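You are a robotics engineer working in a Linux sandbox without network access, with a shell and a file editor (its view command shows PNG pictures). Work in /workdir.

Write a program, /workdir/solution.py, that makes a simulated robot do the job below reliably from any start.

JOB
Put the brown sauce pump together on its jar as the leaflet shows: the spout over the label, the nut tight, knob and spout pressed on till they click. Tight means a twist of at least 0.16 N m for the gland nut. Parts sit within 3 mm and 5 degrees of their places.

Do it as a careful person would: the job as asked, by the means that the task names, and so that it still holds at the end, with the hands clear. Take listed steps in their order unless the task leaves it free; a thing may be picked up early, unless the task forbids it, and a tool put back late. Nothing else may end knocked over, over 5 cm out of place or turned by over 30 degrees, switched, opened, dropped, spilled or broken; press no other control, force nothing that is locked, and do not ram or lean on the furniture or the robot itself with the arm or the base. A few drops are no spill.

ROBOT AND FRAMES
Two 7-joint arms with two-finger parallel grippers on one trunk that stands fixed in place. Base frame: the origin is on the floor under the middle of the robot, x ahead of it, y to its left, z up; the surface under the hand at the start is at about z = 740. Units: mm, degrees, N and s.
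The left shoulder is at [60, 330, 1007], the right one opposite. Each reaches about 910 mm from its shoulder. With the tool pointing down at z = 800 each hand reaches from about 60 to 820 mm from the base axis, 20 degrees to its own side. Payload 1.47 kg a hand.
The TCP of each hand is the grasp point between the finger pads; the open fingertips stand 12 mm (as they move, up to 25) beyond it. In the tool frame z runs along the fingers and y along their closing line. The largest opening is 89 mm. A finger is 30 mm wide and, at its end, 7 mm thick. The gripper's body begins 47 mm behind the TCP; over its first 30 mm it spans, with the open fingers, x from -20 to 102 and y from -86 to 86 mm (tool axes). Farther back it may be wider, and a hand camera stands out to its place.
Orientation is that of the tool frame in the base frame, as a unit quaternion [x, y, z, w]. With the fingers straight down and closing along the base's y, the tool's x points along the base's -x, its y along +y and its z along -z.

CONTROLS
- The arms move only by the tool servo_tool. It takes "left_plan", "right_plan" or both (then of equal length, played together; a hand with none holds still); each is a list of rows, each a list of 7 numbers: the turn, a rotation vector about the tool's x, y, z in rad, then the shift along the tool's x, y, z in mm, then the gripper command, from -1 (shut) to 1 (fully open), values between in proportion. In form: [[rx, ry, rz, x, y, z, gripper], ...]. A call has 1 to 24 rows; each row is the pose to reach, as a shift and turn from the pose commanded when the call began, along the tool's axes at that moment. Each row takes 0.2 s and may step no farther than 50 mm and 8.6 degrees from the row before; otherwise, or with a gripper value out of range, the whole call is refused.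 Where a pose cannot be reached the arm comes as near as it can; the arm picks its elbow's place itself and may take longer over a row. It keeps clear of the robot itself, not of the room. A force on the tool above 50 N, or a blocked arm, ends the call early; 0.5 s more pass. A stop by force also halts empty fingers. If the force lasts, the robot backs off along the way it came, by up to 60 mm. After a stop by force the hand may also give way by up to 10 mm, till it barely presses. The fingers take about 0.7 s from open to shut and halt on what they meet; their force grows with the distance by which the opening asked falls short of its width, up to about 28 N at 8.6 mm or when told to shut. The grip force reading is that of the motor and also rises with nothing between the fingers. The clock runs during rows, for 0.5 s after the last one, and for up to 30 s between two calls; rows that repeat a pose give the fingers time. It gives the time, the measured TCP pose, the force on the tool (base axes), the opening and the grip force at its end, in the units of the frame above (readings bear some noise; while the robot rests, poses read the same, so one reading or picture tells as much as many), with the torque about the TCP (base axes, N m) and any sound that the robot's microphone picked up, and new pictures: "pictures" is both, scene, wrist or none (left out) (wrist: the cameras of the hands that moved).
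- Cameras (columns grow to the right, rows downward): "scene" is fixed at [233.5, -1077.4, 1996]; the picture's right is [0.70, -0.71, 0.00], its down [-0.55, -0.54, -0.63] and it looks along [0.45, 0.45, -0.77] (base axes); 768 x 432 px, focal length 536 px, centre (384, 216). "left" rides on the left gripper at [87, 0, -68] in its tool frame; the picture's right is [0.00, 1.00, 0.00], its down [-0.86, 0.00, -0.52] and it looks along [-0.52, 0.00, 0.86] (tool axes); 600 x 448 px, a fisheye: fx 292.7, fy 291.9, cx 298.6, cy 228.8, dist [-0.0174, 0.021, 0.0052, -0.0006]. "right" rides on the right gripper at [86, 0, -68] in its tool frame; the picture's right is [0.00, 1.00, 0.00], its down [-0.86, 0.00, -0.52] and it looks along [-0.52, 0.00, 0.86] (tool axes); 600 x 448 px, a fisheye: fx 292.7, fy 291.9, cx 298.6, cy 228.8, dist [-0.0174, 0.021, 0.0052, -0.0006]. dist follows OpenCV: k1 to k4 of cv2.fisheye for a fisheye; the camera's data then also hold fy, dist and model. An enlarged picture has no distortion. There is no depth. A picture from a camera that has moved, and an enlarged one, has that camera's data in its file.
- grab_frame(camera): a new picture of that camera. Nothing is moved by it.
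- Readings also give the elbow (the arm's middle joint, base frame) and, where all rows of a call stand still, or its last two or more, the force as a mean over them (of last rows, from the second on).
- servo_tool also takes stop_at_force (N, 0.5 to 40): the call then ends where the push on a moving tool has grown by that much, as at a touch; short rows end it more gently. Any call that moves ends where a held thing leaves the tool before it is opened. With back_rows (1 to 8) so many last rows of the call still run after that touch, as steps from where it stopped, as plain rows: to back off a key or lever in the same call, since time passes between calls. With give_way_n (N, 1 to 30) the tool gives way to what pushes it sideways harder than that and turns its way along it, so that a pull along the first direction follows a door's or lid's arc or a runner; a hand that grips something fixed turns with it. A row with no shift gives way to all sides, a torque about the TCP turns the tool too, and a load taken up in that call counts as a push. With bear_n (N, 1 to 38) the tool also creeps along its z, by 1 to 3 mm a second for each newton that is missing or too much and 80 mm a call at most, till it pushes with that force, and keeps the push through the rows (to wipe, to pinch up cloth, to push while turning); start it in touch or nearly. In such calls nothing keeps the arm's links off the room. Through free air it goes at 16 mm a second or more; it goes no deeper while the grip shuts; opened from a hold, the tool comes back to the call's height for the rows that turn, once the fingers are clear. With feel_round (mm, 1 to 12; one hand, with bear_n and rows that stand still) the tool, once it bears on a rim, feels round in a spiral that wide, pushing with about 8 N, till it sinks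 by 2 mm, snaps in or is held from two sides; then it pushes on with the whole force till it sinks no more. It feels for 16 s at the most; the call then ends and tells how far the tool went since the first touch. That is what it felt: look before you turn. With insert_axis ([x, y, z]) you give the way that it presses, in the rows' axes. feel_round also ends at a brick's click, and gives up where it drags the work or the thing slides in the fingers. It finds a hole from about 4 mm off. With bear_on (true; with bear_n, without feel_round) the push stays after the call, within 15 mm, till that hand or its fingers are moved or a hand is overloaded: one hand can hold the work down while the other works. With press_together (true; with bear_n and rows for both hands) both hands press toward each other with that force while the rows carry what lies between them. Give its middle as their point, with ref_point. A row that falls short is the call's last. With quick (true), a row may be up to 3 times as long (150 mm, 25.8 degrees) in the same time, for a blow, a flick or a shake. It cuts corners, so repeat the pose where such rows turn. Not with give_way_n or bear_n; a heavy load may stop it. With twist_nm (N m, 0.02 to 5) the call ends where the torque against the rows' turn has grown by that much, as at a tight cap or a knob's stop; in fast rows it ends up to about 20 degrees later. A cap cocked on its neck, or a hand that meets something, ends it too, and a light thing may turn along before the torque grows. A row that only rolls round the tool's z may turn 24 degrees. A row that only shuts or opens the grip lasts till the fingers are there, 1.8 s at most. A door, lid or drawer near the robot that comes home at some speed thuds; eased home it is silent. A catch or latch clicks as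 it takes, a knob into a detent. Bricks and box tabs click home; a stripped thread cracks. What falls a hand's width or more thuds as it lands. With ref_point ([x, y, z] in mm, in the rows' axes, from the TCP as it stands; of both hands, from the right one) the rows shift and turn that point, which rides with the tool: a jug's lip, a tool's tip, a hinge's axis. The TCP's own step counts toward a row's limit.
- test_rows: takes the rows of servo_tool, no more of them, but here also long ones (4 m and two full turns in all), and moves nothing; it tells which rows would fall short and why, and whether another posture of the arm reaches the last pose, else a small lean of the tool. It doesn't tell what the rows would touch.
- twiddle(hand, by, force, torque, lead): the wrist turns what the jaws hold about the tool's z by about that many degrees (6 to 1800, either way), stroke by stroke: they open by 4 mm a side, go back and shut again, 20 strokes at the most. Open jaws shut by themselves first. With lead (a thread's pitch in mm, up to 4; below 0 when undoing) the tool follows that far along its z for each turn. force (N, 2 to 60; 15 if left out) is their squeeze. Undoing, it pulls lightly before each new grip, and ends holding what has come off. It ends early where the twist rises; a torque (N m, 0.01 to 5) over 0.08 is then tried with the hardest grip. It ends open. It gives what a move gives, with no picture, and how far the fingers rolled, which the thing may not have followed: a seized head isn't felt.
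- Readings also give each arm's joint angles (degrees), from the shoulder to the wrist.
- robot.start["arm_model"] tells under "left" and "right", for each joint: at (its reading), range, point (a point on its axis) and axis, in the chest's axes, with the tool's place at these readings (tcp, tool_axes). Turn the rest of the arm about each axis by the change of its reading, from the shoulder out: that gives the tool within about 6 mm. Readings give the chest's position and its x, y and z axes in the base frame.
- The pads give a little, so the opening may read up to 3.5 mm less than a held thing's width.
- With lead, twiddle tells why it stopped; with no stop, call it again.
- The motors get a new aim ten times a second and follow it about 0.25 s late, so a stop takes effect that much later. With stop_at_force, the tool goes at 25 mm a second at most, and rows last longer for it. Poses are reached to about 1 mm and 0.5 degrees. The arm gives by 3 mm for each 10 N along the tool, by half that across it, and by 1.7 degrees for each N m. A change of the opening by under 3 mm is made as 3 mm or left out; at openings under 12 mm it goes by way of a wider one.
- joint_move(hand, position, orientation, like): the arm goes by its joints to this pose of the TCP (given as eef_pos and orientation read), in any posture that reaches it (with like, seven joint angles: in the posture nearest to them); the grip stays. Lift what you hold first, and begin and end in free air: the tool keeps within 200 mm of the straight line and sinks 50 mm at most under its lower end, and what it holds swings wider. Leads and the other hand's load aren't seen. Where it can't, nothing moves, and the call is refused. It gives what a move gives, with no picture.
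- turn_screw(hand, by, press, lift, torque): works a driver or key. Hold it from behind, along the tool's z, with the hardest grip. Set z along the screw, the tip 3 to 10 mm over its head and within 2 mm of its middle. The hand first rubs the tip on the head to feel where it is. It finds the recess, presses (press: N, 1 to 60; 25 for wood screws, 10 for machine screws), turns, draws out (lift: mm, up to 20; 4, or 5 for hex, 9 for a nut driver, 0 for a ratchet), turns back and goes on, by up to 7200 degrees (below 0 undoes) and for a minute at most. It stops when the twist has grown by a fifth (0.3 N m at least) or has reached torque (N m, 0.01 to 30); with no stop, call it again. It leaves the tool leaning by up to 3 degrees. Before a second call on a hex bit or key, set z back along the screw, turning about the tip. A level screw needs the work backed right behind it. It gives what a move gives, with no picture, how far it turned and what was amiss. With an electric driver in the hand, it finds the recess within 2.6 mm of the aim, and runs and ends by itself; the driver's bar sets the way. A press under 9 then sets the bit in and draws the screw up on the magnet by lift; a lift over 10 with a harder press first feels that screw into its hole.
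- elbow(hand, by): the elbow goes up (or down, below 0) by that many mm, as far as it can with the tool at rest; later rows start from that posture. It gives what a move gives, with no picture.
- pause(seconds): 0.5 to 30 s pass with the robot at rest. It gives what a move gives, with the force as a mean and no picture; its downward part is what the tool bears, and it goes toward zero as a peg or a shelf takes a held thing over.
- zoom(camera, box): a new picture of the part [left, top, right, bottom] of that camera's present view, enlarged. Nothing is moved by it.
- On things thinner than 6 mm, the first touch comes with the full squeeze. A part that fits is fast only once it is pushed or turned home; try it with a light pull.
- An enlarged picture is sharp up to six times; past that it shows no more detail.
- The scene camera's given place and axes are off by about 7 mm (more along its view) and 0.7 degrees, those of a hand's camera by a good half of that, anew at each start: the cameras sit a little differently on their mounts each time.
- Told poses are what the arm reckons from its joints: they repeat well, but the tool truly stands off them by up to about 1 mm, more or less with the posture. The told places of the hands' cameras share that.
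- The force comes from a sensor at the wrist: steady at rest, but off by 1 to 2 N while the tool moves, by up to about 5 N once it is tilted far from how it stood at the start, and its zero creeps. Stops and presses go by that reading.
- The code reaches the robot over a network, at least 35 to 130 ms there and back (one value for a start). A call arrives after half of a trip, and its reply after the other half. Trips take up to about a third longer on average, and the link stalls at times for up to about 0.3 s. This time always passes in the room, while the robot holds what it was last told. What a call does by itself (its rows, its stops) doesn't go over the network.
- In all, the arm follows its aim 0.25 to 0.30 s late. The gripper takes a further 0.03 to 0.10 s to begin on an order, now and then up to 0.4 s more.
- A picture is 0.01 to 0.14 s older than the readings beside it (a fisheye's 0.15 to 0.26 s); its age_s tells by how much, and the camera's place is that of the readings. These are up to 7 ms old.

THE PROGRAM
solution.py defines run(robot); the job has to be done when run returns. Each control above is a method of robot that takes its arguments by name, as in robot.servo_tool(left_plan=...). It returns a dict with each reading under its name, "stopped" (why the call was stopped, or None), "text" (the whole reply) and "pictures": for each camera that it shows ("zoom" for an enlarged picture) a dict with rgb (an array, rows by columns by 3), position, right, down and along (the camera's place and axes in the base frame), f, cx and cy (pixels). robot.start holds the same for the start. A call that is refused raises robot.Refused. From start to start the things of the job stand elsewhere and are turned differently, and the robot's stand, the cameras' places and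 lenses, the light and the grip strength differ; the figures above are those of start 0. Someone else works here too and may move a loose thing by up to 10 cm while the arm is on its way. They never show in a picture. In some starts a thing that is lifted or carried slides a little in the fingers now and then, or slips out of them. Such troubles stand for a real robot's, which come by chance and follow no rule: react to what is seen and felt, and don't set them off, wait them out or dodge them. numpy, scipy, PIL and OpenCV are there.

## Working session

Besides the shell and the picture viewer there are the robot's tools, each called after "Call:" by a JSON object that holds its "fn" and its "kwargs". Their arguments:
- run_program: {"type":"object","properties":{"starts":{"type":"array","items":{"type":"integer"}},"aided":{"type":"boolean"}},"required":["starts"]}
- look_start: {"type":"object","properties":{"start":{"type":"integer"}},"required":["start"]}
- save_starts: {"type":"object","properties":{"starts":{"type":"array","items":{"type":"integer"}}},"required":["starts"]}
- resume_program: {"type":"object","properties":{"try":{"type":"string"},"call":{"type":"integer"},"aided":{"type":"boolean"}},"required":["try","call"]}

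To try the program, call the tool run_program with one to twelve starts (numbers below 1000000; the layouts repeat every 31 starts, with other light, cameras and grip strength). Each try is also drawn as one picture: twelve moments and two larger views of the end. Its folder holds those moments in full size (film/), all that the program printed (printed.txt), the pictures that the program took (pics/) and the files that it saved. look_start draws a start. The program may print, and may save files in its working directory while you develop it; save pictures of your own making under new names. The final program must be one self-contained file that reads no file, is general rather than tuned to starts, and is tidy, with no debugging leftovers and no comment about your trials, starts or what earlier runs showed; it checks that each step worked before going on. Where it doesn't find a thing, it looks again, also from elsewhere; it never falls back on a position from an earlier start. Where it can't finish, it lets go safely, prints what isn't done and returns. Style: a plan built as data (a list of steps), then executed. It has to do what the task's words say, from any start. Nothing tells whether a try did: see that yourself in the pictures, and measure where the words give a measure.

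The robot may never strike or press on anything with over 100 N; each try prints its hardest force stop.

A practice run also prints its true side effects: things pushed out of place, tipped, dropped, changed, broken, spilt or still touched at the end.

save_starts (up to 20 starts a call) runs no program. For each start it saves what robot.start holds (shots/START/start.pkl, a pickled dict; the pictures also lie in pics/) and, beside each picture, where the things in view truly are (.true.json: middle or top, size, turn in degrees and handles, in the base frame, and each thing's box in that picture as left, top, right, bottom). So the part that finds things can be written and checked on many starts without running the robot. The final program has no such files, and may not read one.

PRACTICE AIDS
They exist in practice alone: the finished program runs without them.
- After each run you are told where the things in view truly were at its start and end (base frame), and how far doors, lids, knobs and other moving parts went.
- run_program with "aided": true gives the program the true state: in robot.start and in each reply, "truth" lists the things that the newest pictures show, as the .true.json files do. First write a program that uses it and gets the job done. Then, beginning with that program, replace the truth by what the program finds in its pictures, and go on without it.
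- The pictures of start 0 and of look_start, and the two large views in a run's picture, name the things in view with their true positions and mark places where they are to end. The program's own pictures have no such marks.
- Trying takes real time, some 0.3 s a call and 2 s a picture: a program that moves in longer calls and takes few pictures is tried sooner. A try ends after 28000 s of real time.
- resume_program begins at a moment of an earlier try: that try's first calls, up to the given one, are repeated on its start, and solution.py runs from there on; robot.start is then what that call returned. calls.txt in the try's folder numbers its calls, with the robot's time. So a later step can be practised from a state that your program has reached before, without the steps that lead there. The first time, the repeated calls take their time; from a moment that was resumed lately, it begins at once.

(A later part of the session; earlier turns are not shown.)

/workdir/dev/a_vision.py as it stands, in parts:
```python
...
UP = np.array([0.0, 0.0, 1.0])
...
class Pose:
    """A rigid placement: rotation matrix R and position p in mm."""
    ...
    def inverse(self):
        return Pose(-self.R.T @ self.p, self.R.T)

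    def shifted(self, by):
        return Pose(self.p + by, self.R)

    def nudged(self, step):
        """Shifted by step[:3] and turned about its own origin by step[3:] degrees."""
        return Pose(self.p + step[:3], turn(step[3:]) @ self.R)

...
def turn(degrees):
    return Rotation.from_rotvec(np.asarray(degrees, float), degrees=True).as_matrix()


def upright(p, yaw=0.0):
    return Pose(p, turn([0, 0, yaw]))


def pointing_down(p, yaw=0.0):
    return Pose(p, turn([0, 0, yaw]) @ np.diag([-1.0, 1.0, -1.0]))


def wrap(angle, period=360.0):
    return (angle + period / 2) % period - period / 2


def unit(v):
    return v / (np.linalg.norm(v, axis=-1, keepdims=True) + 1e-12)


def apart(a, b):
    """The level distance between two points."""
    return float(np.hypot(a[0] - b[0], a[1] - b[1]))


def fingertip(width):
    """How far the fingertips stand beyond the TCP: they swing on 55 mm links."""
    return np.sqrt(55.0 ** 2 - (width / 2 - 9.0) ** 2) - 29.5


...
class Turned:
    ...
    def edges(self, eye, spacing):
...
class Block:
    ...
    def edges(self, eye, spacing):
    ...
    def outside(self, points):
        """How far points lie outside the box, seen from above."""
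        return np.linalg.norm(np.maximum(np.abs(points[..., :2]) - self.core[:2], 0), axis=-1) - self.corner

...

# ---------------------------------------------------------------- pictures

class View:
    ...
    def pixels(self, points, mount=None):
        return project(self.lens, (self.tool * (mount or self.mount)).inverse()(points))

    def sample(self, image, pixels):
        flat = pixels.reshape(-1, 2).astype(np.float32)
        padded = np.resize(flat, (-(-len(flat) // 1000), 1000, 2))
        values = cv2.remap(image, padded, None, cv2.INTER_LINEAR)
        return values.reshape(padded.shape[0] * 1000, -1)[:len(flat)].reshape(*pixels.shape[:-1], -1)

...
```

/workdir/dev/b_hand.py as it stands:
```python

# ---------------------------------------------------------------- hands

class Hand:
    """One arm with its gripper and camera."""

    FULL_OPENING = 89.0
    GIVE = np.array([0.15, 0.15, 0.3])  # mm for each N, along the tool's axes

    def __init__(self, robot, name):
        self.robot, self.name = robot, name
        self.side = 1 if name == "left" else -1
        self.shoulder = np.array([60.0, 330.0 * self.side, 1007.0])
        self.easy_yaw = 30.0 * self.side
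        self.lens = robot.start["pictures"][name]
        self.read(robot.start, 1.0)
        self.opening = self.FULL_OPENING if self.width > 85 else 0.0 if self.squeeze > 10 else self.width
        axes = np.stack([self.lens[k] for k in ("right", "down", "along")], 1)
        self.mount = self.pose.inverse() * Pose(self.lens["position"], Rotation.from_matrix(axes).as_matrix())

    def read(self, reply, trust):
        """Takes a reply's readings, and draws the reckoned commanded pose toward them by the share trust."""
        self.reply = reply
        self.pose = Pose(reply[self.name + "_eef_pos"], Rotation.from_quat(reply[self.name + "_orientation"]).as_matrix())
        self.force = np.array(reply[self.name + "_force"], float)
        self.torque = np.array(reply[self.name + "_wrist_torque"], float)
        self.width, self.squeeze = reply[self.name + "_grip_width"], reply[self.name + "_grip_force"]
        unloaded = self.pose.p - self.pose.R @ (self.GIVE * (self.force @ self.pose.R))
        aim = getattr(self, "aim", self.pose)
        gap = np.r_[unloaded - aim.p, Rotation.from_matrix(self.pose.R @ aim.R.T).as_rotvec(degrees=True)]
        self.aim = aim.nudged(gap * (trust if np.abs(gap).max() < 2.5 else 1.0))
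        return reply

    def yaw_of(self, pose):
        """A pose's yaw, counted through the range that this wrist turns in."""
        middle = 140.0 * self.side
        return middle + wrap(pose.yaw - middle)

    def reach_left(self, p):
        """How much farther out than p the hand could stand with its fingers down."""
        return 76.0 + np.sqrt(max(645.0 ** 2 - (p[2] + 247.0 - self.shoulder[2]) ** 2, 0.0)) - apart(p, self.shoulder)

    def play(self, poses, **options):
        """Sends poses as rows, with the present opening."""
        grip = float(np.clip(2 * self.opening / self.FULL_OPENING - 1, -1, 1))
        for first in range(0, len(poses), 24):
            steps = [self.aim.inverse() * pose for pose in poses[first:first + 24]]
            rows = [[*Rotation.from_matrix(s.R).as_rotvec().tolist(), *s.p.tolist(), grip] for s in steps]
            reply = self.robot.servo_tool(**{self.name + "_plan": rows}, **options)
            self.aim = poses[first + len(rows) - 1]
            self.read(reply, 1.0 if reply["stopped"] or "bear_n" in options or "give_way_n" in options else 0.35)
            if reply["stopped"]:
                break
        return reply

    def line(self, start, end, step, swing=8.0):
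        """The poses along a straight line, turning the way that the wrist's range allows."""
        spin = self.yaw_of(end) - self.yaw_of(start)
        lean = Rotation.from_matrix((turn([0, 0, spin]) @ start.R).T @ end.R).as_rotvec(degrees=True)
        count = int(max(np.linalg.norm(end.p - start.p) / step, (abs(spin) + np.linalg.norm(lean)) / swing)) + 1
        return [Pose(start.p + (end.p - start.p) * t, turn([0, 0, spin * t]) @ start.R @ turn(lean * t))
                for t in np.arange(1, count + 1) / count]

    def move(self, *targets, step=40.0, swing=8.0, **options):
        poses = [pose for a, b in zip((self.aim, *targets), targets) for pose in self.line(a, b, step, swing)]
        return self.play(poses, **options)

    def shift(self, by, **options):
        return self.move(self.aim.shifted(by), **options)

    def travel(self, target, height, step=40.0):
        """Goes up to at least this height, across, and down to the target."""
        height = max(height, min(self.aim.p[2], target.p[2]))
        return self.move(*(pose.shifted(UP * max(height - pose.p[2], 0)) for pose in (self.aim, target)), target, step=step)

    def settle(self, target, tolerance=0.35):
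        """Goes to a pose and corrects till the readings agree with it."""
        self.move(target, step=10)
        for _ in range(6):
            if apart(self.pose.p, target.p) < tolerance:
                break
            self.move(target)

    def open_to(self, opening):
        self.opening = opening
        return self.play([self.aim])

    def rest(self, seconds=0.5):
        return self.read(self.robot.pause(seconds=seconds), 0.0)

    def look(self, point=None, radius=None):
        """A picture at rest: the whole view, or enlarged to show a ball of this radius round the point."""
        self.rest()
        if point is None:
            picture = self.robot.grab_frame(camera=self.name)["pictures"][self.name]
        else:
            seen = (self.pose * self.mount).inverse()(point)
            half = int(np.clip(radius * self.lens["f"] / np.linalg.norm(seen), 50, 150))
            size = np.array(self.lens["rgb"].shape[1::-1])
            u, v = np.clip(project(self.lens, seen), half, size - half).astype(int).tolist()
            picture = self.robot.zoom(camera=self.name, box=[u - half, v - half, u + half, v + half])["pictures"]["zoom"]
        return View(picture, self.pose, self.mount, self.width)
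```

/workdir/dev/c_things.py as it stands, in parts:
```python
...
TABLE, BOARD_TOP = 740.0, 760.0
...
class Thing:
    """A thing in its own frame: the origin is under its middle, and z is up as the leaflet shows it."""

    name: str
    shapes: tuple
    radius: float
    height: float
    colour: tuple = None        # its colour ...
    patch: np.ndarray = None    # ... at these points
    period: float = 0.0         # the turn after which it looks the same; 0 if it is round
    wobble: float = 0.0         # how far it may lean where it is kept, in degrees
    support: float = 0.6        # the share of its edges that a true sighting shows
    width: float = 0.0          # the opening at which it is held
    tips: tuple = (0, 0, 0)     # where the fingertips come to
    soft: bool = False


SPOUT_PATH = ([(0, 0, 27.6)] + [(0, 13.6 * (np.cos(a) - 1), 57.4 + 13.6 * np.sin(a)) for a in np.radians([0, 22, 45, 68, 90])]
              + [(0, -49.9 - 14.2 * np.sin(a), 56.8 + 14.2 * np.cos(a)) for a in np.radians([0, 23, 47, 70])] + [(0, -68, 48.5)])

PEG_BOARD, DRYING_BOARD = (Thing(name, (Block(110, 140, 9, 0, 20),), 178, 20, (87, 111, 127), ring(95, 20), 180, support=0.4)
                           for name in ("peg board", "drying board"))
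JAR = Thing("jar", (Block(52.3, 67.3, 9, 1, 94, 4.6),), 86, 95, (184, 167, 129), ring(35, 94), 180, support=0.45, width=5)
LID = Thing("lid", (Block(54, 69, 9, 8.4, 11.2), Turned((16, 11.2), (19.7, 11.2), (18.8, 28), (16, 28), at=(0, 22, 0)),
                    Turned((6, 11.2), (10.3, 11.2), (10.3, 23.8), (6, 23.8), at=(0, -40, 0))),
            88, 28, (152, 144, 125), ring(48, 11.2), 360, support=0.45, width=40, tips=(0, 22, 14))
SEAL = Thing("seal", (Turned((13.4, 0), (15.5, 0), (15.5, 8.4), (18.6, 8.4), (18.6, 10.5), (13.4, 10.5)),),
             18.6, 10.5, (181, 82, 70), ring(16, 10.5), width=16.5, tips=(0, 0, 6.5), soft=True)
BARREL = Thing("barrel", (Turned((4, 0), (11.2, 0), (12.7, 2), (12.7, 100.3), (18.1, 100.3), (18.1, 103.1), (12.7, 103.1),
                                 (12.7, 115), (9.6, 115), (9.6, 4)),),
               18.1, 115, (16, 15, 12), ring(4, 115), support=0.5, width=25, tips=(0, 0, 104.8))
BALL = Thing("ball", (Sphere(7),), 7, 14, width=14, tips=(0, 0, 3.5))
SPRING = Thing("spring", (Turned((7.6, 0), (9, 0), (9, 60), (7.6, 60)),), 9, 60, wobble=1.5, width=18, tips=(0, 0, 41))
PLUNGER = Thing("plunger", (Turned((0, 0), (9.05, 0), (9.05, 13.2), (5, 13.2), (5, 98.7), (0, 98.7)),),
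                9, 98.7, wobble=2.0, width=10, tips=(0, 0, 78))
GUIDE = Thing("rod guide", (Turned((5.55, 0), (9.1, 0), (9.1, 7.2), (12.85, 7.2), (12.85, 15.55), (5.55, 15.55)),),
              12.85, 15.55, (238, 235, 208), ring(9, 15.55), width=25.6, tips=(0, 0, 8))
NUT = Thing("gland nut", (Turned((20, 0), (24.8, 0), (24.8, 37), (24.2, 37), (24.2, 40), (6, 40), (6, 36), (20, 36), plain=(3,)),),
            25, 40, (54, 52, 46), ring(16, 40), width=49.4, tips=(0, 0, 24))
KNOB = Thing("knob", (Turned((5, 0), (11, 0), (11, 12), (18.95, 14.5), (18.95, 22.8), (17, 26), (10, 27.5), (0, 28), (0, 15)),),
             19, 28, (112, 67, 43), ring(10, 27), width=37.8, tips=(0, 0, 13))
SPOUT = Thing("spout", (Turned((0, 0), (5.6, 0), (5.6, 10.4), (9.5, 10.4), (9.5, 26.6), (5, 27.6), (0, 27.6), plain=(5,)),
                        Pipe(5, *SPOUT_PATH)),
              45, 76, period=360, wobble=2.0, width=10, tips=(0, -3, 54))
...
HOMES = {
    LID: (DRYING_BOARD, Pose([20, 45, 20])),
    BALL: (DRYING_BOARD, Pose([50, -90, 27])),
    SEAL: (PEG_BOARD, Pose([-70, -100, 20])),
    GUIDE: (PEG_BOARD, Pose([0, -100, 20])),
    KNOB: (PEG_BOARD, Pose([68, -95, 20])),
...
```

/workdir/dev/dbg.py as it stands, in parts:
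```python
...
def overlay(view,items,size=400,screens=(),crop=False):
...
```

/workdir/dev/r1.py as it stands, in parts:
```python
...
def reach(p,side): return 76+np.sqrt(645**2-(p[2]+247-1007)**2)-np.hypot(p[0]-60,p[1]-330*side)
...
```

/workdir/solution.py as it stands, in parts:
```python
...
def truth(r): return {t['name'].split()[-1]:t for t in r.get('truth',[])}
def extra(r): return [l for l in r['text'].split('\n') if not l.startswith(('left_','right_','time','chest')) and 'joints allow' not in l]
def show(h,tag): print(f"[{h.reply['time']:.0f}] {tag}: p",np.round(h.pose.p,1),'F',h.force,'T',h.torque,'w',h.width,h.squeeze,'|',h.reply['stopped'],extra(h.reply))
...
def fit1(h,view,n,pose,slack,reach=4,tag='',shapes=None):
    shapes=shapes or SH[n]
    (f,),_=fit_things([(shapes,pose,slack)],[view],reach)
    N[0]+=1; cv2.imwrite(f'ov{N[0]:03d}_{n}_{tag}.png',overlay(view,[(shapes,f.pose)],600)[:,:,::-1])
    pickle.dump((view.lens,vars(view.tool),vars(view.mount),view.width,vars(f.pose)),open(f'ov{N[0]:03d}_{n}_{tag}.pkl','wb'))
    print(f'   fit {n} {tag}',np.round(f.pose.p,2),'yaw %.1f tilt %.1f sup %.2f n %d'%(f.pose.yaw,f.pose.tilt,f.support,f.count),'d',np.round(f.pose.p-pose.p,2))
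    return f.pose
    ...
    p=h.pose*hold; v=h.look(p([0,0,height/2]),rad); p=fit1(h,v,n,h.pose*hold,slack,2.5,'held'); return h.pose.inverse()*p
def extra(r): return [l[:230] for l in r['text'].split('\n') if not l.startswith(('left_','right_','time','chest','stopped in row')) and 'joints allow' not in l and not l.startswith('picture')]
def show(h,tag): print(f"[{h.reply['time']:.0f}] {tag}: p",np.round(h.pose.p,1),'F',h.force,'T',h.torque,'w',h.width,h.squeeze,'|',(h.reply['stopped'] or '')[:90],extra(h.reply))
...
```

View /tmp/m.png

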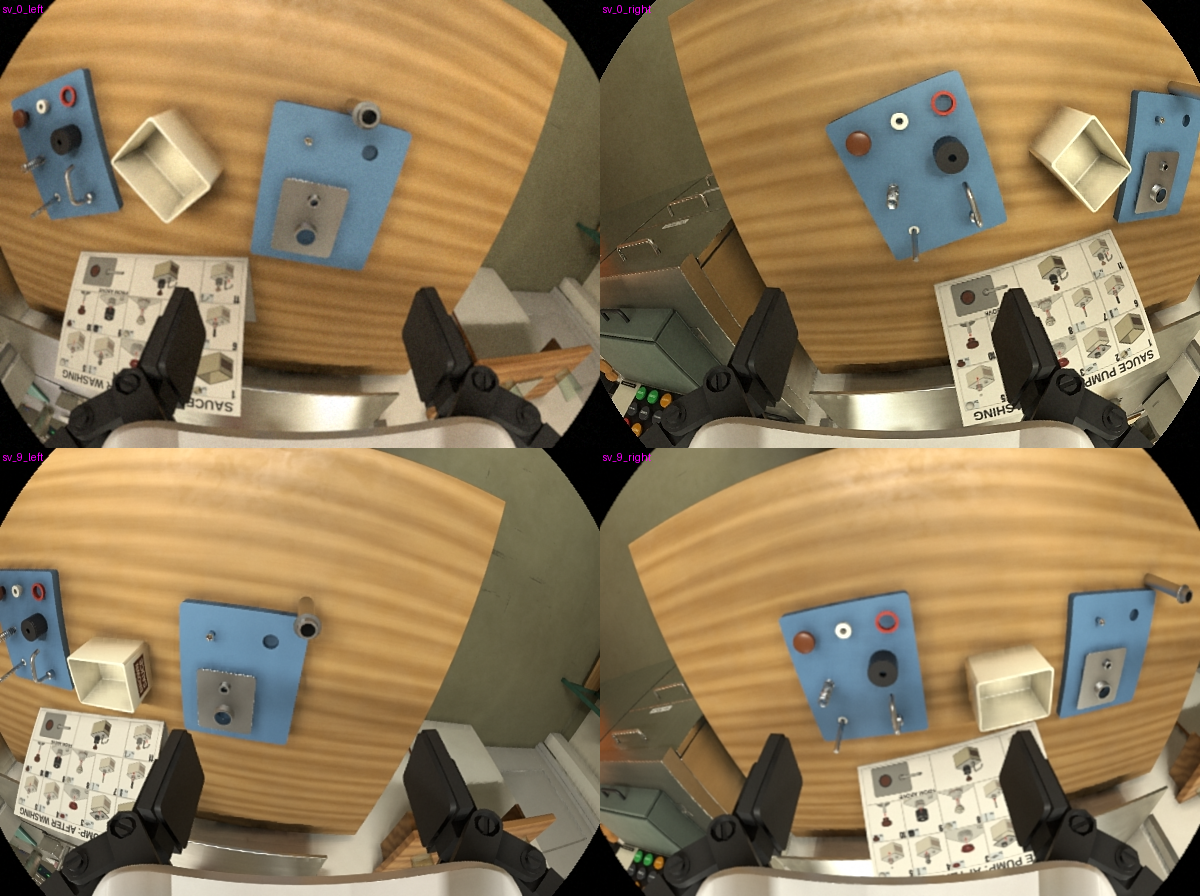

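```bash
cd /workdir; python3 - <<'EOF'
import re
s=open('dev/b_hand.py').read()
s=s.replace('''# ---------------------------------------------------------------- hands

class Hand:''','''# ---------------------------------------------------------------- hands

class Setback(Exception):
    """Something has not worked out; the step may be tried again."""


class Hand:''')
s=s.replace("self.easy_yaw = 30.0 * self.side","self.easy_yaw = 20.0 * self.side")
s=s.replace('''        self.read(robot.start, 1.0)
''','''        self.part = self.hold = None  # what it holds, and that thing's pose in the tool's frame
        self.read(robot.start, 1.0)
''')
a=s.index("    def reach_left"); b=s.index("    def play")
s=s[:a]+'''    def reach_left(self, pose):
        """How much farther from the shoulder the tool could stand."""
        wrist = pose([0, 0, -247]) - self.shoulder
        return 76.0 + np.sqrt(max(645.0 ** 2 - wrist[2] ** 2, 0.0)) - np.hypot(*wrist[:2])

    def within_reach(self, pose):
        return pose.shifted(unit((self.shoulder - pose.p) * [1, 1, 0]) * max(0.0, 12.0 - self.reach_left(pose)))

    def outline(self, opening):
        """Points on the fingers, their links and the camera, in the tool's frame."""
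        fingers = [(x, side * (opening / 2 + y), z) for x in (-15, 0, 15) for side in (1, -1)
                   for y, z in ((0, fingertip(opening)), (7, fingertip(opening)), (22, -8), (41, -47))]
        return np.array(fingers + [(x, y, -47) for x in (-20, 20, 60, 102) for y in (-25, 0, 25)])

'''+s[b:]
a=s.index("    def move("); b=s.index("    def settle")
s=s[:a]+'''    def move(self, *targets, step=40.0, swing=8.0, **options):
        """Goes through the targets; True if it got there. A stop that the options don't ask for is a setback."""
        poses = [pose for a, b in zip((self.aim, *targets), targets) for pose in self.line(a, b, step, swing)]
        stopped = self.play(poses, **options)["stopped"]
        if self.part and self.width < self.part.width - 4:
            raise Setback(f"the {self.part.name} has slipped out of the fingers")
        if stopped and not options:
            raise Setback(f"the {self.name} arm was stopped: {stopped}")
        return not stopped

    def shift(self, by, **options):
        return self.move(self.aim.shifted(by), **options)

    def travel(self, target, height):
        """Goes up to at least this height, across, and down to the target."""
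        height = max(height, min(self.aim.p[2], target.p[2]))
        self.move(*(self.within_reach(pose.shifted(UP * max(height - pose.p[2], 0))) for pose in (self.aim, target)), target)

'''+s[b:]
open('dev/b_hand.py','w').write(s)
EOF
cat > dev/d_job.py <<'EOF'


# ---------------------------------------------------------------- the job

WORK_SPOT = np.array([395.0, 35.0, TABLE])
JAR_YAW = -90.0  # the label faces the robot
ENTERED = 4.5    # a part that has come this far past a rim is inside it
ATTEMPTS = 5

# The steps, level and in mm, by which a part feels round for its opening.
PROBES = [np.zeros(3)] + [r * np.array([np.cos(a), np.sin(a), 0]) for r, count in ((0.7, 6), (1.4, 10))
                          for a in np.arange(count) * (np.pi + 2 * np.pi / count * (count % 4 == 0))]


@dataclass(frozen=True)
class Fitting:
    """How a part goes in. Points are those of its foot, in the frame of the host that is named with them."""

    part: Thing
    gates: tuple        # (host, point) for each rim that it has to pass, from the top down
    drop: float = 0.0   # how far above its seat it is let go
    click: bool = False
    sighting: tuple = (0, 0, 45)  # from the first gate to where it is held for aiming


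class Job:
    def __init__(self, robot):
        self.robot = robot
        self.left, self.right = Hand(robot, "left"), Hand(robot, "right")
        self.poses = {}  # where each thing was last known to be
        self.built = []  # the jar and what has been put on it

    # ---- room to move

    def skyline(self, hand):
        """The height at which a hand, with what it holds, passes over everything."""
        top = max([pose.p[2] + thing.height for thing, pose in self.poses.items() if thing is not hand.part] + [860.0])
        return top + 25.0 + (hand.hold.p[2] if hand.part else 25.0)

    def room(self, points, *ignored):
        """The least distance from the points to the known things."""
        gaps = [99.0]
        for thing, pose in self.poses.items():
            if thing not in ignored:
                gaps.append(thing.gap(pose.inverse()(points)).min())
        return min(gaps)

    def park(self, hand):
        place = pointing_down([380, 340 * hand.side, 1050], hand.easy_yaw)
        if np.linalg.norm(hand.aim.p - place.p) > 10:
            hand.travel(place, self.skyline(hand))

    def take_turn(self, hand):
        """Gives one hand the room."""
        self.park(self.right if hand is self.left else self.left)
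        return hand

    def hand_for(self, thing):
        return self.take_turn(self.left if self.poses[thing].p[1] > 60 else self.right)

    def hover(self, hand, pose):
        """Goes to a pose for looking, or as much higher as the things below ask for."""
        pose = hand.within_reach(pose)
        while self.room(pose(hand.outline(hand.opening)), hand.part) < 15:
            pose = hand.within_reach(pose.shifted(10 * UP))
        hand.travel(pose, self.skyline(hand))

    # ---- finding things

    def screens(self, thing, hand):
        """What may hide a thing from a hand's camera."""
        others = [(other.shapes, self.poses[other]) for other in self.built if other is not thing and other is not JAR]
        return others + ([(hand.part.shapes, hand.pose * hand.hold)] if hand.part else [])

    def note(self, thing, pose):
        """Records a thing's pose; what rides on it goes along."""
        riders = [part for part, (board, _) in HOMES.items() if board is thing and part not in self.built]
        if thing in self.built[:2]:
            riders = self.built
        change = pose * self.poses[thing].inverse()
        for rider in riders:
            self.poses[rider] = change * self.poses[rider]
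        self.poses[thing] = pose

    def recognise(self, hand, thing, guess):
        """The pose of a thing near the guess, from a close look where the hand stands; None if it isn't there."""
        view = hand.look(guess([0, 0, thing.height / 2]), max(thing.radius, thing.height / 2) + 25)
        screens = self.screens(thing, hand)
        yaws = np.arange(-8, 9, 2) if thing.period else [0]
        slack = [2, 2, 0, thing.wobble, thing.wobble, 2 if thing.period else 0]
        fits = [fit_edges(thing.shapes, pose, [view], slack, 2.2 if thing.period else 1.6, screens)
                for _, pose in sweep(thing, view, guess, 20, yaws, 1.5 if thing.period else 1.0, 2, screens)]
        best = max(fits, key=lambda fit: fit.support, default=None)
        return best.pose if best and best.support >= thing.support else None

    def inspect(self, hand, thing, guess):
        yaw = guess.yaw - 90 if thing is SPOUT else hand.easy_yaw
        height = max(guess.p[2] + thing.height + 80, 885, self.skyline(hand) if hand.part else 0)
        self.hover(hand, pointing_down([*guess.p[:2], height], yaw) * Pose([-20, 0, 0]))
        return self.recognise(hand, thing, guess)

    def candidates(self, hand, thing):
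        """Likely poses of a thing: where it was, and then what views of the surroundings suggest."""
        yield self.poses[thing]
        for shift in ([-40, 0, 0], [-40, 90 * hand.side, 0], [-120, -50 * hand.side, 0]):
            last = self.poses[thing]
            self.hover(hand, pointing_down([*(last.p + shift)[:2], 1060], hand.easy_yaw))
            view = hand.look()
            yaws = np.arange(-45, 46, 4) if thing.period else [0]
            for _, pose in sweep(thing, view, last, 140, yaws, np.clip(thing.radius / 10, 1.5, 5), 2, self.screens(thing, hand)):
                yield pose

    def find(self, hand, thing):
        for guess in self.candidates(hand, thing):
            pose = self.inspect(hand, thing, guess)
            if pose:
                self.note(thing, pose)
                return pose
        raise Setback(f"the {thing.name} is not to be seen")

    def survey(self):
        """Finds the boards, the jar and the barrel from above."""
        shift = np.r_[np.random.uniform(-40, 40, 2), 0] if self.poses else np.zeros(3)
        views = {}
        for hand, y in ((self.left, 330), (self.right, -160)):
            hand.opening = hand.FULL_OPENING
            hand.travel(pointing_down(shift + [500, y, 1130], 10 * hand.side), 1050)
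            views[hand] = hand.look()
        board_yaws = np.arange(-135, -44, 3)
        self.poses = {}
        for thing, hands, middle, radius, yaws, step in (
                (DRYING_BOARD, [self.left], [640, 310], 200, board_yaws, 6),
                (PEG_BOARD, [self.right], [630, -160], 200, board_yaws, 6),
                (JAR, [self.left, self.right], [630, 80], 200, np.arange(0, 180, 5), 5),
                (BARREL, [self.left], [470, 400], 230, [0], 2.5)):
            found = [result for hand in hands for result in sweep(thing, views[hand], Pose([*middle, TABLE]), radius, yaws, step, 1)]
            if not found:
                raise Setback(f"the {thing.name} is not to be seen")
            self.poses[thing] = max(found, key=lambda result: result[0])[1]
        for part, (board, home) in HOMES.items():
            self.poses[part] = self.poses[board] * home

    def true_camera(self, thing):
        """Measures how a camera sits on its hand, by looking at a round thing from five sides."""
        hand = self.hand_for(thing)
        hand.opening = hand.FULL_OPENING
        told, start = hand.mount, self.find(hand, thing)
        top = UP * thing.height
        views, spots, x = [], [], np.zeros(8)

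        def residuals(x):
            misses = [(view.pixels(start.p + top + [*x[6:], 0], told.nudged(x[:6])) - spot)
                      * np.linalg.norm(view.eye - start.p - top) / view.lens["f"] for view, spot in zip(views, spots)]
            return np.r_[np.concatenate(misses) / 0.4, x[:6] / MOUNT_SLACK]

        for yaw, height, sideways in ((20, 140, 0), (20, 40, 0), (110, 100, 60), (200, 140, 0), (200, 40, 0)):
            place = start.shifted([*x[6:], 0])
            hand.move(hand.within_reach(pointing_down(place.p + top + UP * height, yaw * hand.side) * Pose([0, sideways, 0])))
            view = hand.look(place.p + top, 40)
            view.mount = told.nudged(x[:6])
            found = sweep(thing, view, place, 22, [0], 1.0, 1)
            if not found:
                raise Setback(f"the {thing.name} is no longer in its place")
            views.append(view)
            spots.append(view.pixels(found[0][1].p + top))
            x = least_squares(residuals, x).x
        views[0].mount = told.nudged(x[:6])
        fit = fit_edges(thing.shapes, start.shifted([*x[6:], 0]), views, [2, 2, 0, 0, 0, 0], 1.2, mount_slack=MOUNT_SLACK)
        if fit.support < thing.support or np.abs(residuals(x)[:-6]).max() > 5:
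            raise Setback(f"the views of the {thing.name} don't agree")
        hand.mount, self.poses[thing] = views[0].mount, fit.pose

    # ---- the jar

    def jar_room(self, pose):
        rim = JAR.shapes[0].edges(UP, 10.0)[0] * [1, 1, 0]
        return self.room(pose(rim), JAR)

    def jar_route(self, jar):
        """The poses by which the jar slides out from between the boards, to a spot where it can be turned."""
        spots = [WORK_SPOT + [x, y, 0] for x in range(-20, 41, 10) for y in range(-80, 121, 10)]
        spot = max(spots, key=lambda p: min(self.room(p[None], JAR) - JAR.radius, 25) - 0.1 * apart(p, WORK_SPOT))
        bends = [(jar.p + spot) / 2 + [x, y, 0] for x in (-30, 0, 30) for y in range(-90, 91, 15)]

        def merit(bend):
            way = np.r_[np.linspace(jar.p, bend, 8)[1:], np.linspace(bend, spot, 8)]
            return min(*(self.jar_room(Pose(p, jar.R)) for p in way), 15) - 0.02 * apart(bend, (jar.p + spot) / 2)

        return [Pose(p, jar.R) for p in (max(bends, key=merit), spot)]

    def slide_jar(self, route, spins):
        """Takes the jar by a wall, slides it along the route and turns it by one of the spins."""
        jar, options = self.poses[JAR], []
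        for hand in (self.left, self.right):
            for wall, yaw in (([50, 0], 90), ([-50, 0], 90), ([0, 65], 0), ([0, -65], 0)):
                for grip in (jar * pointing_down([*wall, 90], yaw + flip) for flip in (0, 180)):
                    for spin in spins:
                        extent = max(abs(hand.yaw_of(grip) + turned - 140 * hand.side) for turned in (0, spin))
                        merit = min(hand.reach_left(grip), 60) - 0.05 * extent - 3 * max(extent - 125, 0)
                        options.append((merit, hand, jar.inverse() * grip, spin))
        _, hand, grip, spin = max(options, key=lambda option: option[0])
        self.take_turn(hand)
        hand.opening = 30
        jar = self.find(hand, JAR)
        self.close_on(hand, JAR, jar * grip, 40)
        way = [pose * grip for pose in (jar, *route)]
        way += [route[-1].nudged([0, 0, 0, 0, 0, spin * share]) * grip for share in np.linspace(0, 1, 13)[1:]]
        hand.move(*(pose.shifted(UP) for pose in way), step=15, swing=5)
        self.let_go(hand, 40)

    def shows_label(self, hand):
        """Whether the label is on the jar's side toward the robot."""
        jar = self.poses[JAR]
        self.hover(hand, pointing_down(jar([0, -110, 150]), hand.easy_yaw))
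        view = hand.look(jar([0, -67, 50]), 70)

        def brightness(xs, zs):
            points = np.array([[x, -67.3, z] for x in xs for z in zs])
            return np.median(view.sample(view.rgb, view.pixels(jar(points))).sum(1))

        return brightness(range(-25, 26, 5), range(35, 66, 5)) < 0.7 * brightness(range(-35, 36, 5), (10, 14, 82, 86))

    def bring_jar(self):
        """Stands the jar where both hands reach it, with its label toward the robot."""
        for _ in range(4):
            hand = self.hand_for(JAR)
            jar = self.find(hand, JAR)
            spin = wrap(JAR_YAW - jar.yaw, 180)
            route = self.jar_route(jar)
            if apart(jar.p, route[-1].p) > 25 or abs(spin) > 10:
                self.slide_jar(route, [spin])
                continue
            self.poses[JAR] = upright(jar.p, JAR_YAW - spin)
            if self.shows_label(hand):
                self.built = [JAR]
                return
            self.slide_jar(route[-1:], [spin + 180, spin - 180])
        raise Setback("the jar does not stand with its label to the front")

    # ---- taking and letting go

    def best_grip(self, hand, part):
        """The tool's pose for taking a part: upright if it can be, clear of the other things and within reach."""
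        pose, options = self.poses[part], []
        tips = pose(part.tips)
        axis = pose if part.wobble else upright(tips, pose.yaw)
        for turned in ([0] if part is SPOUT else range(0, 181, 30)):
            yaw = -90 if part is SPOUT else hand.easy_yaw + turned * hand.side - pose.yaw
            for lean in range(-24, 25, 3):
                tool = Pose(tips, axis.R @ pointing_down([0, 0, 0], yaw).R @ turn([0, lean, 0]))
                tool = (tool * Pose([0, 0, -fingertip(part.width)])).shifted(UP * 15 * abs(np.sin(np.radians(lean))))
                room = self.room(tool(hand.outline(part.opening)), part, PEG_BOARD, DRYING_BOARD)
                merit = min(hand.reach_left(tool.shifted(35 * UP)), 15) + 2 * min(room, 10) - 0.3 * abs(lean) - 0.03 * turned
                options.append((merit, tool))
        return max(options, key=lambda option: option[0])[1]

    def close_on(self, hand, thing, grip, height):
        """Comes down on a thing from this height and shuts the fingers on it."""
        self.hover(hand, grip.shifted(UP * height))
        if not hand.move(hand.within_reach(grip.shifted(UP * height)), grip.shifted(2 * UP), step=5, stop_at_force=5):
            raise Setback(f"the fingers met something above the {thing.name}")
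        hand.settle(grip)
        hand.open_to(0)
        if not thing.width - 4 < hand.width < thing.width + 4:
            hand.open_to(thing.opening)
            raise Setback(f"the fingers missed the {thing.name}")
        hand.part, hand.hold = thing, hand.pose.inverse() * self.poses[thing]

    def pick(self, part):
        hand = self.hand_for(part)
        hand.opening = part.opening
        pose = self.find(hand, part)
        self.close_on(hand, part, self.best_grip(hand, part), part.height - part.tips[2] + 17)
        hand.shift(pose.R @ UP * 30, step=8)
        return hand

    def let_go(self, hand, rise):
        part = hand.part
        self.poses[part], hand.part = hand.pose * hand.hold, None
        hand.open_to(part.opening)
        hand.move(hand.within_reach(hand.aim.shifted(UP * rise)), step=15)

    # ---- putting a part in

    def tool_for(self, hand, foot):
        """The tool's pose that holds the part upright with its foot at a point, turned as the jar is."""
        if hand.part.period:
            return upright(foot, self.poses[self.built[:2][-1]].yaw) * hand.hold.inverse()
        return upright(foot, hand.easy_yaw - hand.hold.inverse().yaw) * hand.hold.inverse()

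    def see_held(self, hand):
        """Measures how the part sits in the fingers. It is taken to have slid only where the picture says so."""
        part = hand.part
        if part.soft:
            return
        view = hand.look((hand.pose * hand.hold)([0, 0, part.height / 2]), max(part.radius, part.height / 2) + 12)
        view.tool = Pose()
        spin = 1.0 if part.period else 0.0
        lean = 1.0 if part.height > 50 or part.period else 0.0
        fit = fit_edges(part.shapes, hand.hold, [view], [1, 0.3, 0.03, 0.02, lean, spin], 1.6, pivot=part.tips)
        if fit.support < 0.85:
            for slide in (0, 4, 8):
                other = fit_edges(part.shapes, hand.hold.shifted(UP * slide), [view], [2, 0.3, 2, 0.02, 2, spin], 3.0, pivot=part.tips)
                fit = other if other.support > fit.support + 0.08 else fit
        if fit.support < 0.6 * part.support:
            raise Setback(f"the {part.name} does not sit in the fingers as it was taken")
        hand.hold = fit.pose

    def see_host(self, hand, host, point):
        """Measures where the opening of a built part stands."""
        view = hand.look(self.poses[host](point), 32)
        slack = [0.3, 0.3, 0, 2, 2, 0] if host is PLUNGER else [1, 1, 0, 0, 0, 0]
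        fit = fit_edges(host.shapes, self.poses[host], [view], slack, 4.0 if host is PLUNGER else 1.6, self.screens(host, hand))
        self.poses[host] = fit.pose

    def take_aim(self, hand, fitting):
        """Holds the part above its opening, and looks at both."""
        host, point = fitting.gates[0]
        base = self.built[:2][-1]
        for _ in range(3):
            foot = self.poses[host](point) + np.multiply(fitting.sighting, [1, hand.side, 1])
            hand.travel(self.tool_for(hand, foot), self.skyline(hand))
            self.see_held(hand)
            last = self.poses[base]
            self.note(base, self.recognise(hand, base, last) or self.find(hand, base))
            if apart(last.p, self.poses[base].p) < 8:
                break
        for host, point in fitting.gates:
            if host is not JAR:
                self.see_host(hand, host, np.add(point, [0, 0, 0]))

    def enter(self, hand, mouth, depth):
        """Feels the held part past a rim, touch by touch. Gives the step from the mouth at which it went in."""
        for probe in PROBES:
            tool = self.tool_for(hand, mouth + probe)
            hand.settle(tool.shifted(2.5 * UP), 0.25)
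            hand.move(tool.shifted(-depth * UP), step=1.2, stop_at_force=3)
            if tool.p[2] - hand.pose.p[2] > min(ENTERED, depth - 1):
                return probe
            hand.move(tool.shifted(2.5 * UP))
        raise Setback(f"the {hand.part.name} does not go in")

    def press_home(self, hand, limit):
        """Pushes straight down till a click is heard or the push reaches the limit."""
        hand.rest()
        idle = hand.force[2]
        for _ in range(12):
            hand.shift(-2 * UP, step=1.5)
            if hand.heard("snap", "click"):
                return True
            if hand.force[2] - idle > limit:
                break
        return False

    def confirm(self, hand, part, seat):
        """Looks whether a part sits in its place."""
        self.hover(hand, pointing_down(seat([0, 0, part.height + 70]), hand.yaw_of(hand.aim)) * Pose([-20, 0, 0]))
        view = hand.look(seat([0, 0, part.height]), part.radius + 25)
        slack = [1, 1, 0.05, part.wobble, part.wobble, 2 if part.period else 0]
        fit = fit_edges(part.shapes, seat, [view], slack, 4.0 if part is PLUNGER else 2.2, self.screens(part, hand))
        self.poses[part] = fit.pose

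    def fit(self, fitting):
        part = fitting.part
        hand = self.left if self.left.part else self.right if self.right.part else self.pick(part)
        self.take_aim(hand, fitting)
        host, seat = SEATS[part]
        seat = self.poses[host] * seat
        end = seat.p[2] + fitting.drop
        for number, (host, point) in enumerate(fitting.gates):
            mouth = self.poses[host](point)
            if number:
                if not hand.move(self.tool_for(hand, mouth + 6 * UP), step=4, stop_at_force=4):
                    raise Setback(f"the {part.name} sticks")
            else:
                hand.move(self.tool_for(hand, mouth + 25 * UP), self.tool_for(hand, mouth + 8 * UP))
            foot = mouth + self.enter(hand, mouth, min(mouth[2] - end, 7.0))
        hand.move(self.tool_for(hand, [*foot[:2], end - (0 if fitting.drop else 1.5)]), step=3, stop_at_force=4)
        if fitting.click and not self.press_home(hand, 22):
            raise Setback(f"the {part.name} has not clicked")
        self.let_go(hand, 40)
        self.poses[part] = seat
        self.built.append(part)
        if part not in (BALL, SPRING):
            self.confirm(hand, part, seat)

    def tighten(self):
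        """Runs the nut down its thread and then pulls it up, pressing on it so that the jar stands still."""
        hand = self.take_turn(self.right)
        hand.opening = NUT.opening
        self.find(hand, LID)
        axis = self.poses[LID]([0, 22, 0])
        tool = pointing_down([*axis[:2], self.poses[NUT].p[2] + NUT.tips[2] + fingertip(NUT.width)], hand.easy_yaw)
        hand.travel(tool.shifted(60 * UP), self.skyline(hand))
        if not hand.move(tool.shifted(2 * UP), step=5, stop_at_force=5):
            raise Setback("the fingers met something above the nut")
        hand.settle(tool)
        for _ in range(3):
            hand.read(self.robot.twiddle(hand=hand.name, by=1800, lead=2, torque=0.12), 1.0)
            if hand.reply["stopped"]:
                break
        hand.opening = NUT.opening + 5
        hand.move(pointing_down(hand.aim.p, hand.easy_yaw))
        hand.open_to(0)
        hand.play([hand.aim * Pose(R=turn([0, 0, 2.5 * k])) for k in range(1, 25)], bear_n=12, twist_nm=0.3)
        twist = hand.rest()
        hand.open_to(NUT.opening)
        hand.shift(70 * UP)
        self.poses[NUT] = self.poses[NUT].shifted(-6 * UP)

    def stand_clear(self):
        for hand in (self.left, self.right):
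            self.park(hand)

    def recover(self):
        """Makes ready for another attempt."""
        for hand in (self.left, self.right):
            if hand.part and hand.width < hand.part.width - 4:
                self.poses[hand.part] = upright([*hand.pose.p[:2], TABLE])
                hand.part = None


MOUNT_SLACK = np.array([4, 4, 4, 0.5, 0.5, 0.5])

# Where each part belongs, in the frame of its host.
SEATS = {
    LID: (JAR, Pose([0, 0, 87])),
    SEAL: (LID, Pose([0, 22, 20.3])),
    BARREL: (LID, Pose([0, 22, -69.3])),
    BALL: (BARREL, Pose([0, 0, 4])),
    SPRING: (BARREL, Pose([0, 0, 6.3])),
    PLUNGER: (BARREL, Pose([0, 0, 66.3])),
    GUIDE: (BARREL, Pose([0, 0, 107.8])),
    NUT: (LID, Pose([0, 22, 26])),
    KNOB: (PLUNGER, Pose([0, 0, 87])),
    SPOUT: (LID, Pose([0, -40, 13.4])),
}

PLAN = [
    ("look over the table", Job.survey),
    ("true the left camera", Job.true_camera, BARREL),
    ("true the right camera", Job.true_camera, GUIDE),
    ("stand the jar ready", Job.bring_jar),
    ("lay the lid on the jar", Job.fit, Fitting(LID, ((JAR, (0, 0, 95)),), sighting=(0, 110, 45))),
    ("put the seal in the neck", Job.fit, Fitting(SEAL, ((LID, (0, 22, 28)),), drop=2.2)),
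    ("hang the barrel in the seal", Job.fit, Fitting(BARREL, ((SEAL, (0, 0, 10.5)),))),
    ("drop the ball in the barrel", Job.fit, Fitting(BALL, ((BARREL, (0, 0, 115)),), drop=108.5)),
    ("put the spring in the barrel", Job.fit, Fitting(SPRING, ((BARREL, (0, 0, 115)),), drop=71)),
    ("stand the plunger on the spring", Job.fit, Fitting(PLUNGER, ((BARREL, (0, 0, 115)),))),
    ("slide the guide down the rod", Job.fit, Fitting(GUIDE, ((PLUNGER, (0, 0, 98.7)), (BARREL, (0, 0, 115))))),
    ("set the nut on the neck", Job.fit, Fitting(NUT, ((PLUNGER, (0, 0, 62.7)),), sighting=(0, 0, 115))),
    ("tighten the nut", Job.tighten),
    ("press the knob on", Job.fit, Fitting(KNOB, ((PLUNGER, (0, 0, 98.7)),), click=True, sighting=(0, 0, 55))),
    ("press the spout in", Job.fit, Fitting(SPOUT, ((LID, (0, -40, 23.8)),), click=True, sighting=(-30, 0, 70))),
    ("take the hands away", Job.stand_clear),
]


def run(robot):
    job = Job(robot)
    for number, (title, action, *arguments) in enumerate(PLAN):
        for _ in range(ATTEMPTS):
            try:
                action(job, *arguments)
                break
            except Setback as setback:
                print(f"{title}: {setback}")
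                job.recover()
        else:
            print("Not done: " + "; ".join(step[0] for step in PLAN[number:]))
            return
    print("The pump is put together.")
EOF
python3 - <<'EOF'
s=open('/workdir/dev/c_things.py').read()
s=s.replace('''    soft: bool = False

''','''    soft: bool = False

    @property
    def opening(self):
        """How far the fingers open to take it and to let it go."""
        return max(2 * self.radius if self.soft else self.width, 12) + 16

    def gap(self, points):
        """How far points, given in its frame, lie from it."""
        shape = self.shapes[0]
        level = shape.outside(points) if isinstance(shape, Block) else np.hypot(points[:, 0], points[:, 1]) - self.radius
        return np.maximum(level, points[:, 2] - self.height)

''',1)
open('/workdir/dev/c_things.py','w').write(s)
s=open('/workdir/dev/b_hand.py').read()
s=s.replace('''    def yaw_of(''','''    def heard(self, *sounds):
        return any(sound in line for line in self.reply["text"].splitlines() if "heard" in line for sound in sounds)

    def yaw_of(''',1)
open('/workdir/dev/b_hand.py','w').write(s)
EOF
cat > dev/z_dev.py <<'EOF'


# ================= dev layer
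import pickle, sys, time as _time, traceback
np.set_printoptions(suppress=True,precision=1,linewidth=200)
LOG=open('log.txt','w',buffering=1); ST=dict(n=0,t=0,T={},T0={},calls=0,step='',robot=None)
def log(*a): print(f"[{ST['t']:.0f} #{ST['calls']}]",*a,file=LOG)
KEY={'jar':'jar','lid':'lid','seal':'seal','barrel':'barrel','ball':'ball','spring':'spring','plunger':'plunger','rod guide':'guide','gland nut':'nut','knob':'knob','spout':'spout','peg board':'peg','drying board':'drying'}
def key(n): w=n.split(); return w[-2] if w[-1]=='board' else w[-1]
def tdesc(t): return f"{t['centre'][:2]} z{t['foot_top_z']} yaw {t['yaw']} tilt {t['tilt']}"
class Spy:
    def __init__(s,r): s.r=r; s.start=r.start; s.Refused=r.Refused; s.take(r.start)
    def take(s,rep):
        ST['t']=rep.get('time',ST['t'])
        if 'truth' in rep: ST['T']={key(t['name']):t for t in rep['truth']}
    def __getattr__(s,name):
        def f(**k):
            rep=getattr(s.r,name)(**k); ST['calls']+=1; s.take(rep)
            ex=[l[:200] for l in rep['text'].split('\n') if l.strip() and not l.startswith(('left_','right_','time','chest','picture','stopped in row')) and 'joints allow' not in l and name not in('zoom','grab_frame','pause')]
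            opts={a:b for a,b in k.items() if 'plan' not in a and a not in('camera','box','seconds')}
            h='left' if 'left_plan' in k or k.get('hand')=='left' else 'right'
            if ex or rep.get('stopped') or opts: log('     .',name,opts,'p',rep[h+'_eef_pos'],'F',rep[h+'_force'],'Tz',rep[h+'_wrist_torque'][2],'w',rep[h+'_grip_width'],'|',(rep.get('stopped') or '')[:110],ex)
            return rep
        return f
ALL=[JAR,LID,SEAL,BARREL,BALL,SPRING,PLUNGER,GUIDE,NUT,KNOB,SPOUT,PEG_BOARD,DRYING_BOARD]
_fit=fit_edges
def fit_edges(shapes,start,views,slack,reach=2.0,screens=(),**k):
    f=_fit(shapes,start,views,slack,reach,screens,**k); th=[t for t in ALL if t.shapes is shapes]; n=KEY[th[0].name] if th else '?'
    v=views[0]; held=not v.tool.p.any(); caller=sys._getframe(1).f_code.co_name
    if caller.startswith('<'): caller=sys._getframe(2).f_code.co_name
    if not hasattr(v,'num'):
        ST['n']+=1; v.num=ST['n']; v.best=-1
        if KEEP: pickle.dump(([(w.lens,vars(w.tool),vars(w.mount),w.width) for w in views],n,vars(start),[([KEY[t.name] for t in ALL if t.shapes is sh][0],vars(p)) for sh,p in screens],ST['T']),open(f'v{v.num:03d}_{n}_{caller}.pkl','wb'))
    if f.support>v.best:
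        v.best=f.support; cv2.imwrite(f'v{v.num:03d}_{n}_{caller}.jpg',overlay(v,[(shapes,f.pose)],600,screens)[:,:,::-1])
    d=f.pose.p-start.p; rv=Rotation.from_matrix(f.pose.R@start.R.T).as_rotvec(degrees=True); t=ST['T'].get(n)
    log(f'   v{v.num} {caller} {n} sup {f.support:.2f} n {f.count} p',f.pose.p,'yaw %.1f'%f.pose.yaw,'d',d,rv,'TRUE '+tdesc(t) if t else '')
    return f
_sweep=sweep
def sweep(thing,view,rest,radius,*a,**k):
    t=_time.process_time(); r=_sweep(thing,view,rest,radius,*a,**k)
    if radius>30 or not r or r[0][0]<0.25:
        tt=ST['T'].get(KEY[thing.name]); log('   sweep',thing.name,radius,'%.1fs'%(_time.process_time()-t),[('%.2f'%s,p.p.round().tolist(),round(p.yaw)) for s,p in r],'TRUE '+tdesc(tt) if tt else '')
    return r
def spy(cls,name,after=None):
    f=getattr(cls,name)
    def g(s,*a,**k):
        r=f(s,*a,**k); log('  ',name,after(s,r,*a) if after else r); return r
    setattr(cls,name,g)
spy(Job,'enter',lambda s,r,h,m,d:f'probe {r} mouth {m} foot {(h.pose*h.hold).p} F {h.force}')
spy(Job,'close_on',lambda s,r,h,t,g,*a:f'{h.name} {t.name} w {h.width} yaw {h.yaw_of(g):.0f} lean {g.tilt:.0f} reach {h.reach_left(g):.0f} err {h.pose.p-g.p} F {h.force}')
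spy(Job,'shows_label'); spy(Job,'press_home',lambda s,r,h,*a:f'{r} F {h.force} foot {(h.pose*h.hold).p if h.part else h.pose.p}')
spy(Job,'slide_jar',lambda s,r,route,spins:f'{[p.p for p in route]} {spins}')
_lg=Job.let_go
def _let_go(s,h,*a): log('   let_go foot',(h.pose*h.hold).p,'F',h.force); return _lg(s,h,*a)
Job.let_go=_let_go
def world(robot,job):
    T={}
    for cam in ('scene',):
        robot.grab_frame(camera=cam); T.update(ST['T'])
    for n,t in T.items():
        o=ST['T0'].get(n)
        if o and (np.abs(np.array(o['centre'])-t['centre']).max()>2.5 or abs(o['tilt']-t['tilt'])>3): log('  WORLD',n,tdesc(o),'->',tdesc(t))
        ST['T0'][n]=t
_run=run
def run(robot):
    aided='truth' in robot.start; robot=Spy(robot)
    for k,(title,action,*args) in enumerate(PLAN):
        def wrapped(job,*a,title=title,action=action):
            log('==',title)
            try: action(job,*a)
            except Setback as e: log('!! SETBACK',e); raise
            except Exception: log(traceback.format_exc()); raise
            finally:
                if aided: world(robot,job)
            if not (job.left.part or job.right.part):
                pickle.dump(dict(poses={t.name:vars(p) for t,p in job.poses.items()},built=[t.name for t in job.built],mounts=[vars(job.left.mount),vars(job.right.mount)],call=ST['calls']),open(f'state{[s[0] for s in PLAN0].index(title):02d}.pkl','wb'))
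        PLAN[k]=(title,wrapped,*args)
    if RESUME:
        st=RESUME; by={t.name:t for t in ALL}; init=Job.__init__
        robot.start['pictures']={k:robot.r.grab_frame(camera=k)['pictures'][k] for k in('left','right')}
        def new(s,r):
            init(s,r); s.poses={by[n]:Pose(**p) for n,p in st['poses'].items()}; s.built=[by[n] for n in st['built']]; s.left.mount,s.right.mount=[Pose(**m) for m in st['mounts']]
        Job.__init__=new; del PLAN[:st['step']+1]
    if UPTO: del PLAN[[s[0] for s in PLAN].index(PLAN0[UPTO][0])+1:]
    _run(robot)
    log('END')
PLAN0=list(PLAN)
EOF
cat > dev/mk.py <<'EOF'
"""mk.py [final] [upto=N] [resume=runs/xxx/stateNN.pkl] [attempts=N] [keep=0]"""
import sys,pickle
a=dict(x.split('=') if '=' in x else (x,'1') for x in sys.argv[1:]); D='/workdir/dev/'
s=''.join(open(D+f).read() for f in('a_vision.py','b_hand.py','c_things.py','d_job.py'))
if 'final' not in a:
    res=None
    if 'resume' in a:
        res=pickle.load(open(a['resume'],'rb')); res['step']=int(a['resume'][-6:-4]); print('resume at call',res['call'])
        conv=lambda v:{k:conv(x) for k,x in v.items()} if isinstance(v,dict) else [conv(x) for x in v] if isinstance(v,list) else v.tolist() if hasattr(v,'tolist') else v
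        res=conv(res)
    s+=open(D+'dbg.py').read()+f"\nKEEP={a.get('keep',1)}; UPTO={a.get('upto',0)}; RESUME={res!r}\n"+(f"ATTEMPTS={a['attempts']}\n" if 'attempts' in a else '')+open(D+'z_dev.py').read()
    if 'tail' in a: s+='\n'+open(D+a['tail']).read()
open('/workdir/solution.py','w').write(s); compile(s,'solution.py','exec')
EOF
python3 dev/mk.py attempts=2; df -h /workdir | tail -1; nproc
```

```text
/dev/vda        252G  2.1G   80G   3% /
2
```

Call:
{"fn": "run_program", "kwargs": {"starts": [0], "aided": true}}

```text
start 0: the program ran to its end; ended at 490 s after 362 calls; force stops 0; side effects: pump lid is still touched; picture: runs/020_start0/film.png
truly, at the start (base frame, mm): brown sauce jar middle [571.0, 136.0, 787.0], turned 135.0 degrees; sauce pump lid middle [647.0, 371.0, 774.0], turned -92.0 degrees; barrel seal middle [467.0, -86.0, 765.0], turned -76.0 degrees; pump barrel middle [448.0, 404.0, 797.0], turned 165.0 degrees; valve ball middle [511.0, 345.0, 774.0], turned -92.0 degrees; pump spring middle [594.0, -183.0, 790.0], turned -76.0 degrees; pump plunger middle [682.0, -162.0, 795.0], turned -76.0 degrees; rod guide middle [484.0, -154.0, 768.0], turned -76.0 degrees; gland nut middle [545.0, -87.0, 780.0], turned -76.0 degrees; plunger knob middle [505.0, -219.0, 774.0], turned -76.0 degrees; pump spout middle [630.0, -61.0, 784.0], turned -76.0 degrees; blue peg board middle [581.0, -130.0, 761.0], turned -76.0 degrees; blue drying board middle [602.0, 392.0, 754.0], turned -92.0 degrees
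truly, at the end (base frame, mm): brown sauce jar middle [395.0, 36.0, 787.0], turned -87.0 degrees; sauce pump lid middle [395.0, 37.0, 850.0], turned -85.0 degrees; barrel seal middle [529.0, -176.0, 765.0], turned -68.0 degrees; pump barrel middle [448.0, 404.0, 797.0], turned 165.0 degrees; valve ball middle [511.0, 345.0, 774.0], turned -92.0 degrees; pump spring middle [668.0, -254.0, 790.0], turned -68.0 degrees; pump plunger middle [752.0, -220.0, 795.0], turned -68.0 degrees; rod guide middle [554.0, -241.0, 768.0], turned -68.0 degrees; gland nut middle [623.0, -254.0, 780.0], turned -68.0 degrees; plunger knob middle [585.0, -301.0, 774.0], turned -68.0 degrees; pump spout middle [686.0, -129.0, 784.0], turned -67.0 degrees; blue peg board middle [648.0, -203.0, 761.0], turned -68.0 degrees; blue drying board middle [602.0, 392.0, 754.0], turned -92.0 degrees
stand the jar ready: the jar does not stand with its label to the front
lay the lid on the jar: the lid does not go in
lay the lid on the jar: the lid does not go in
Not done: lay the lid on the jar; put the seal in the neck; hang the barrel in the seal; drop the ball in the barrel; put the spring in the barrel; stand the plunger on the spring; slide the guide down the rod; set the nut on the neck; tighten the nut; press the knob on; press the spout in; take the hands away
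```

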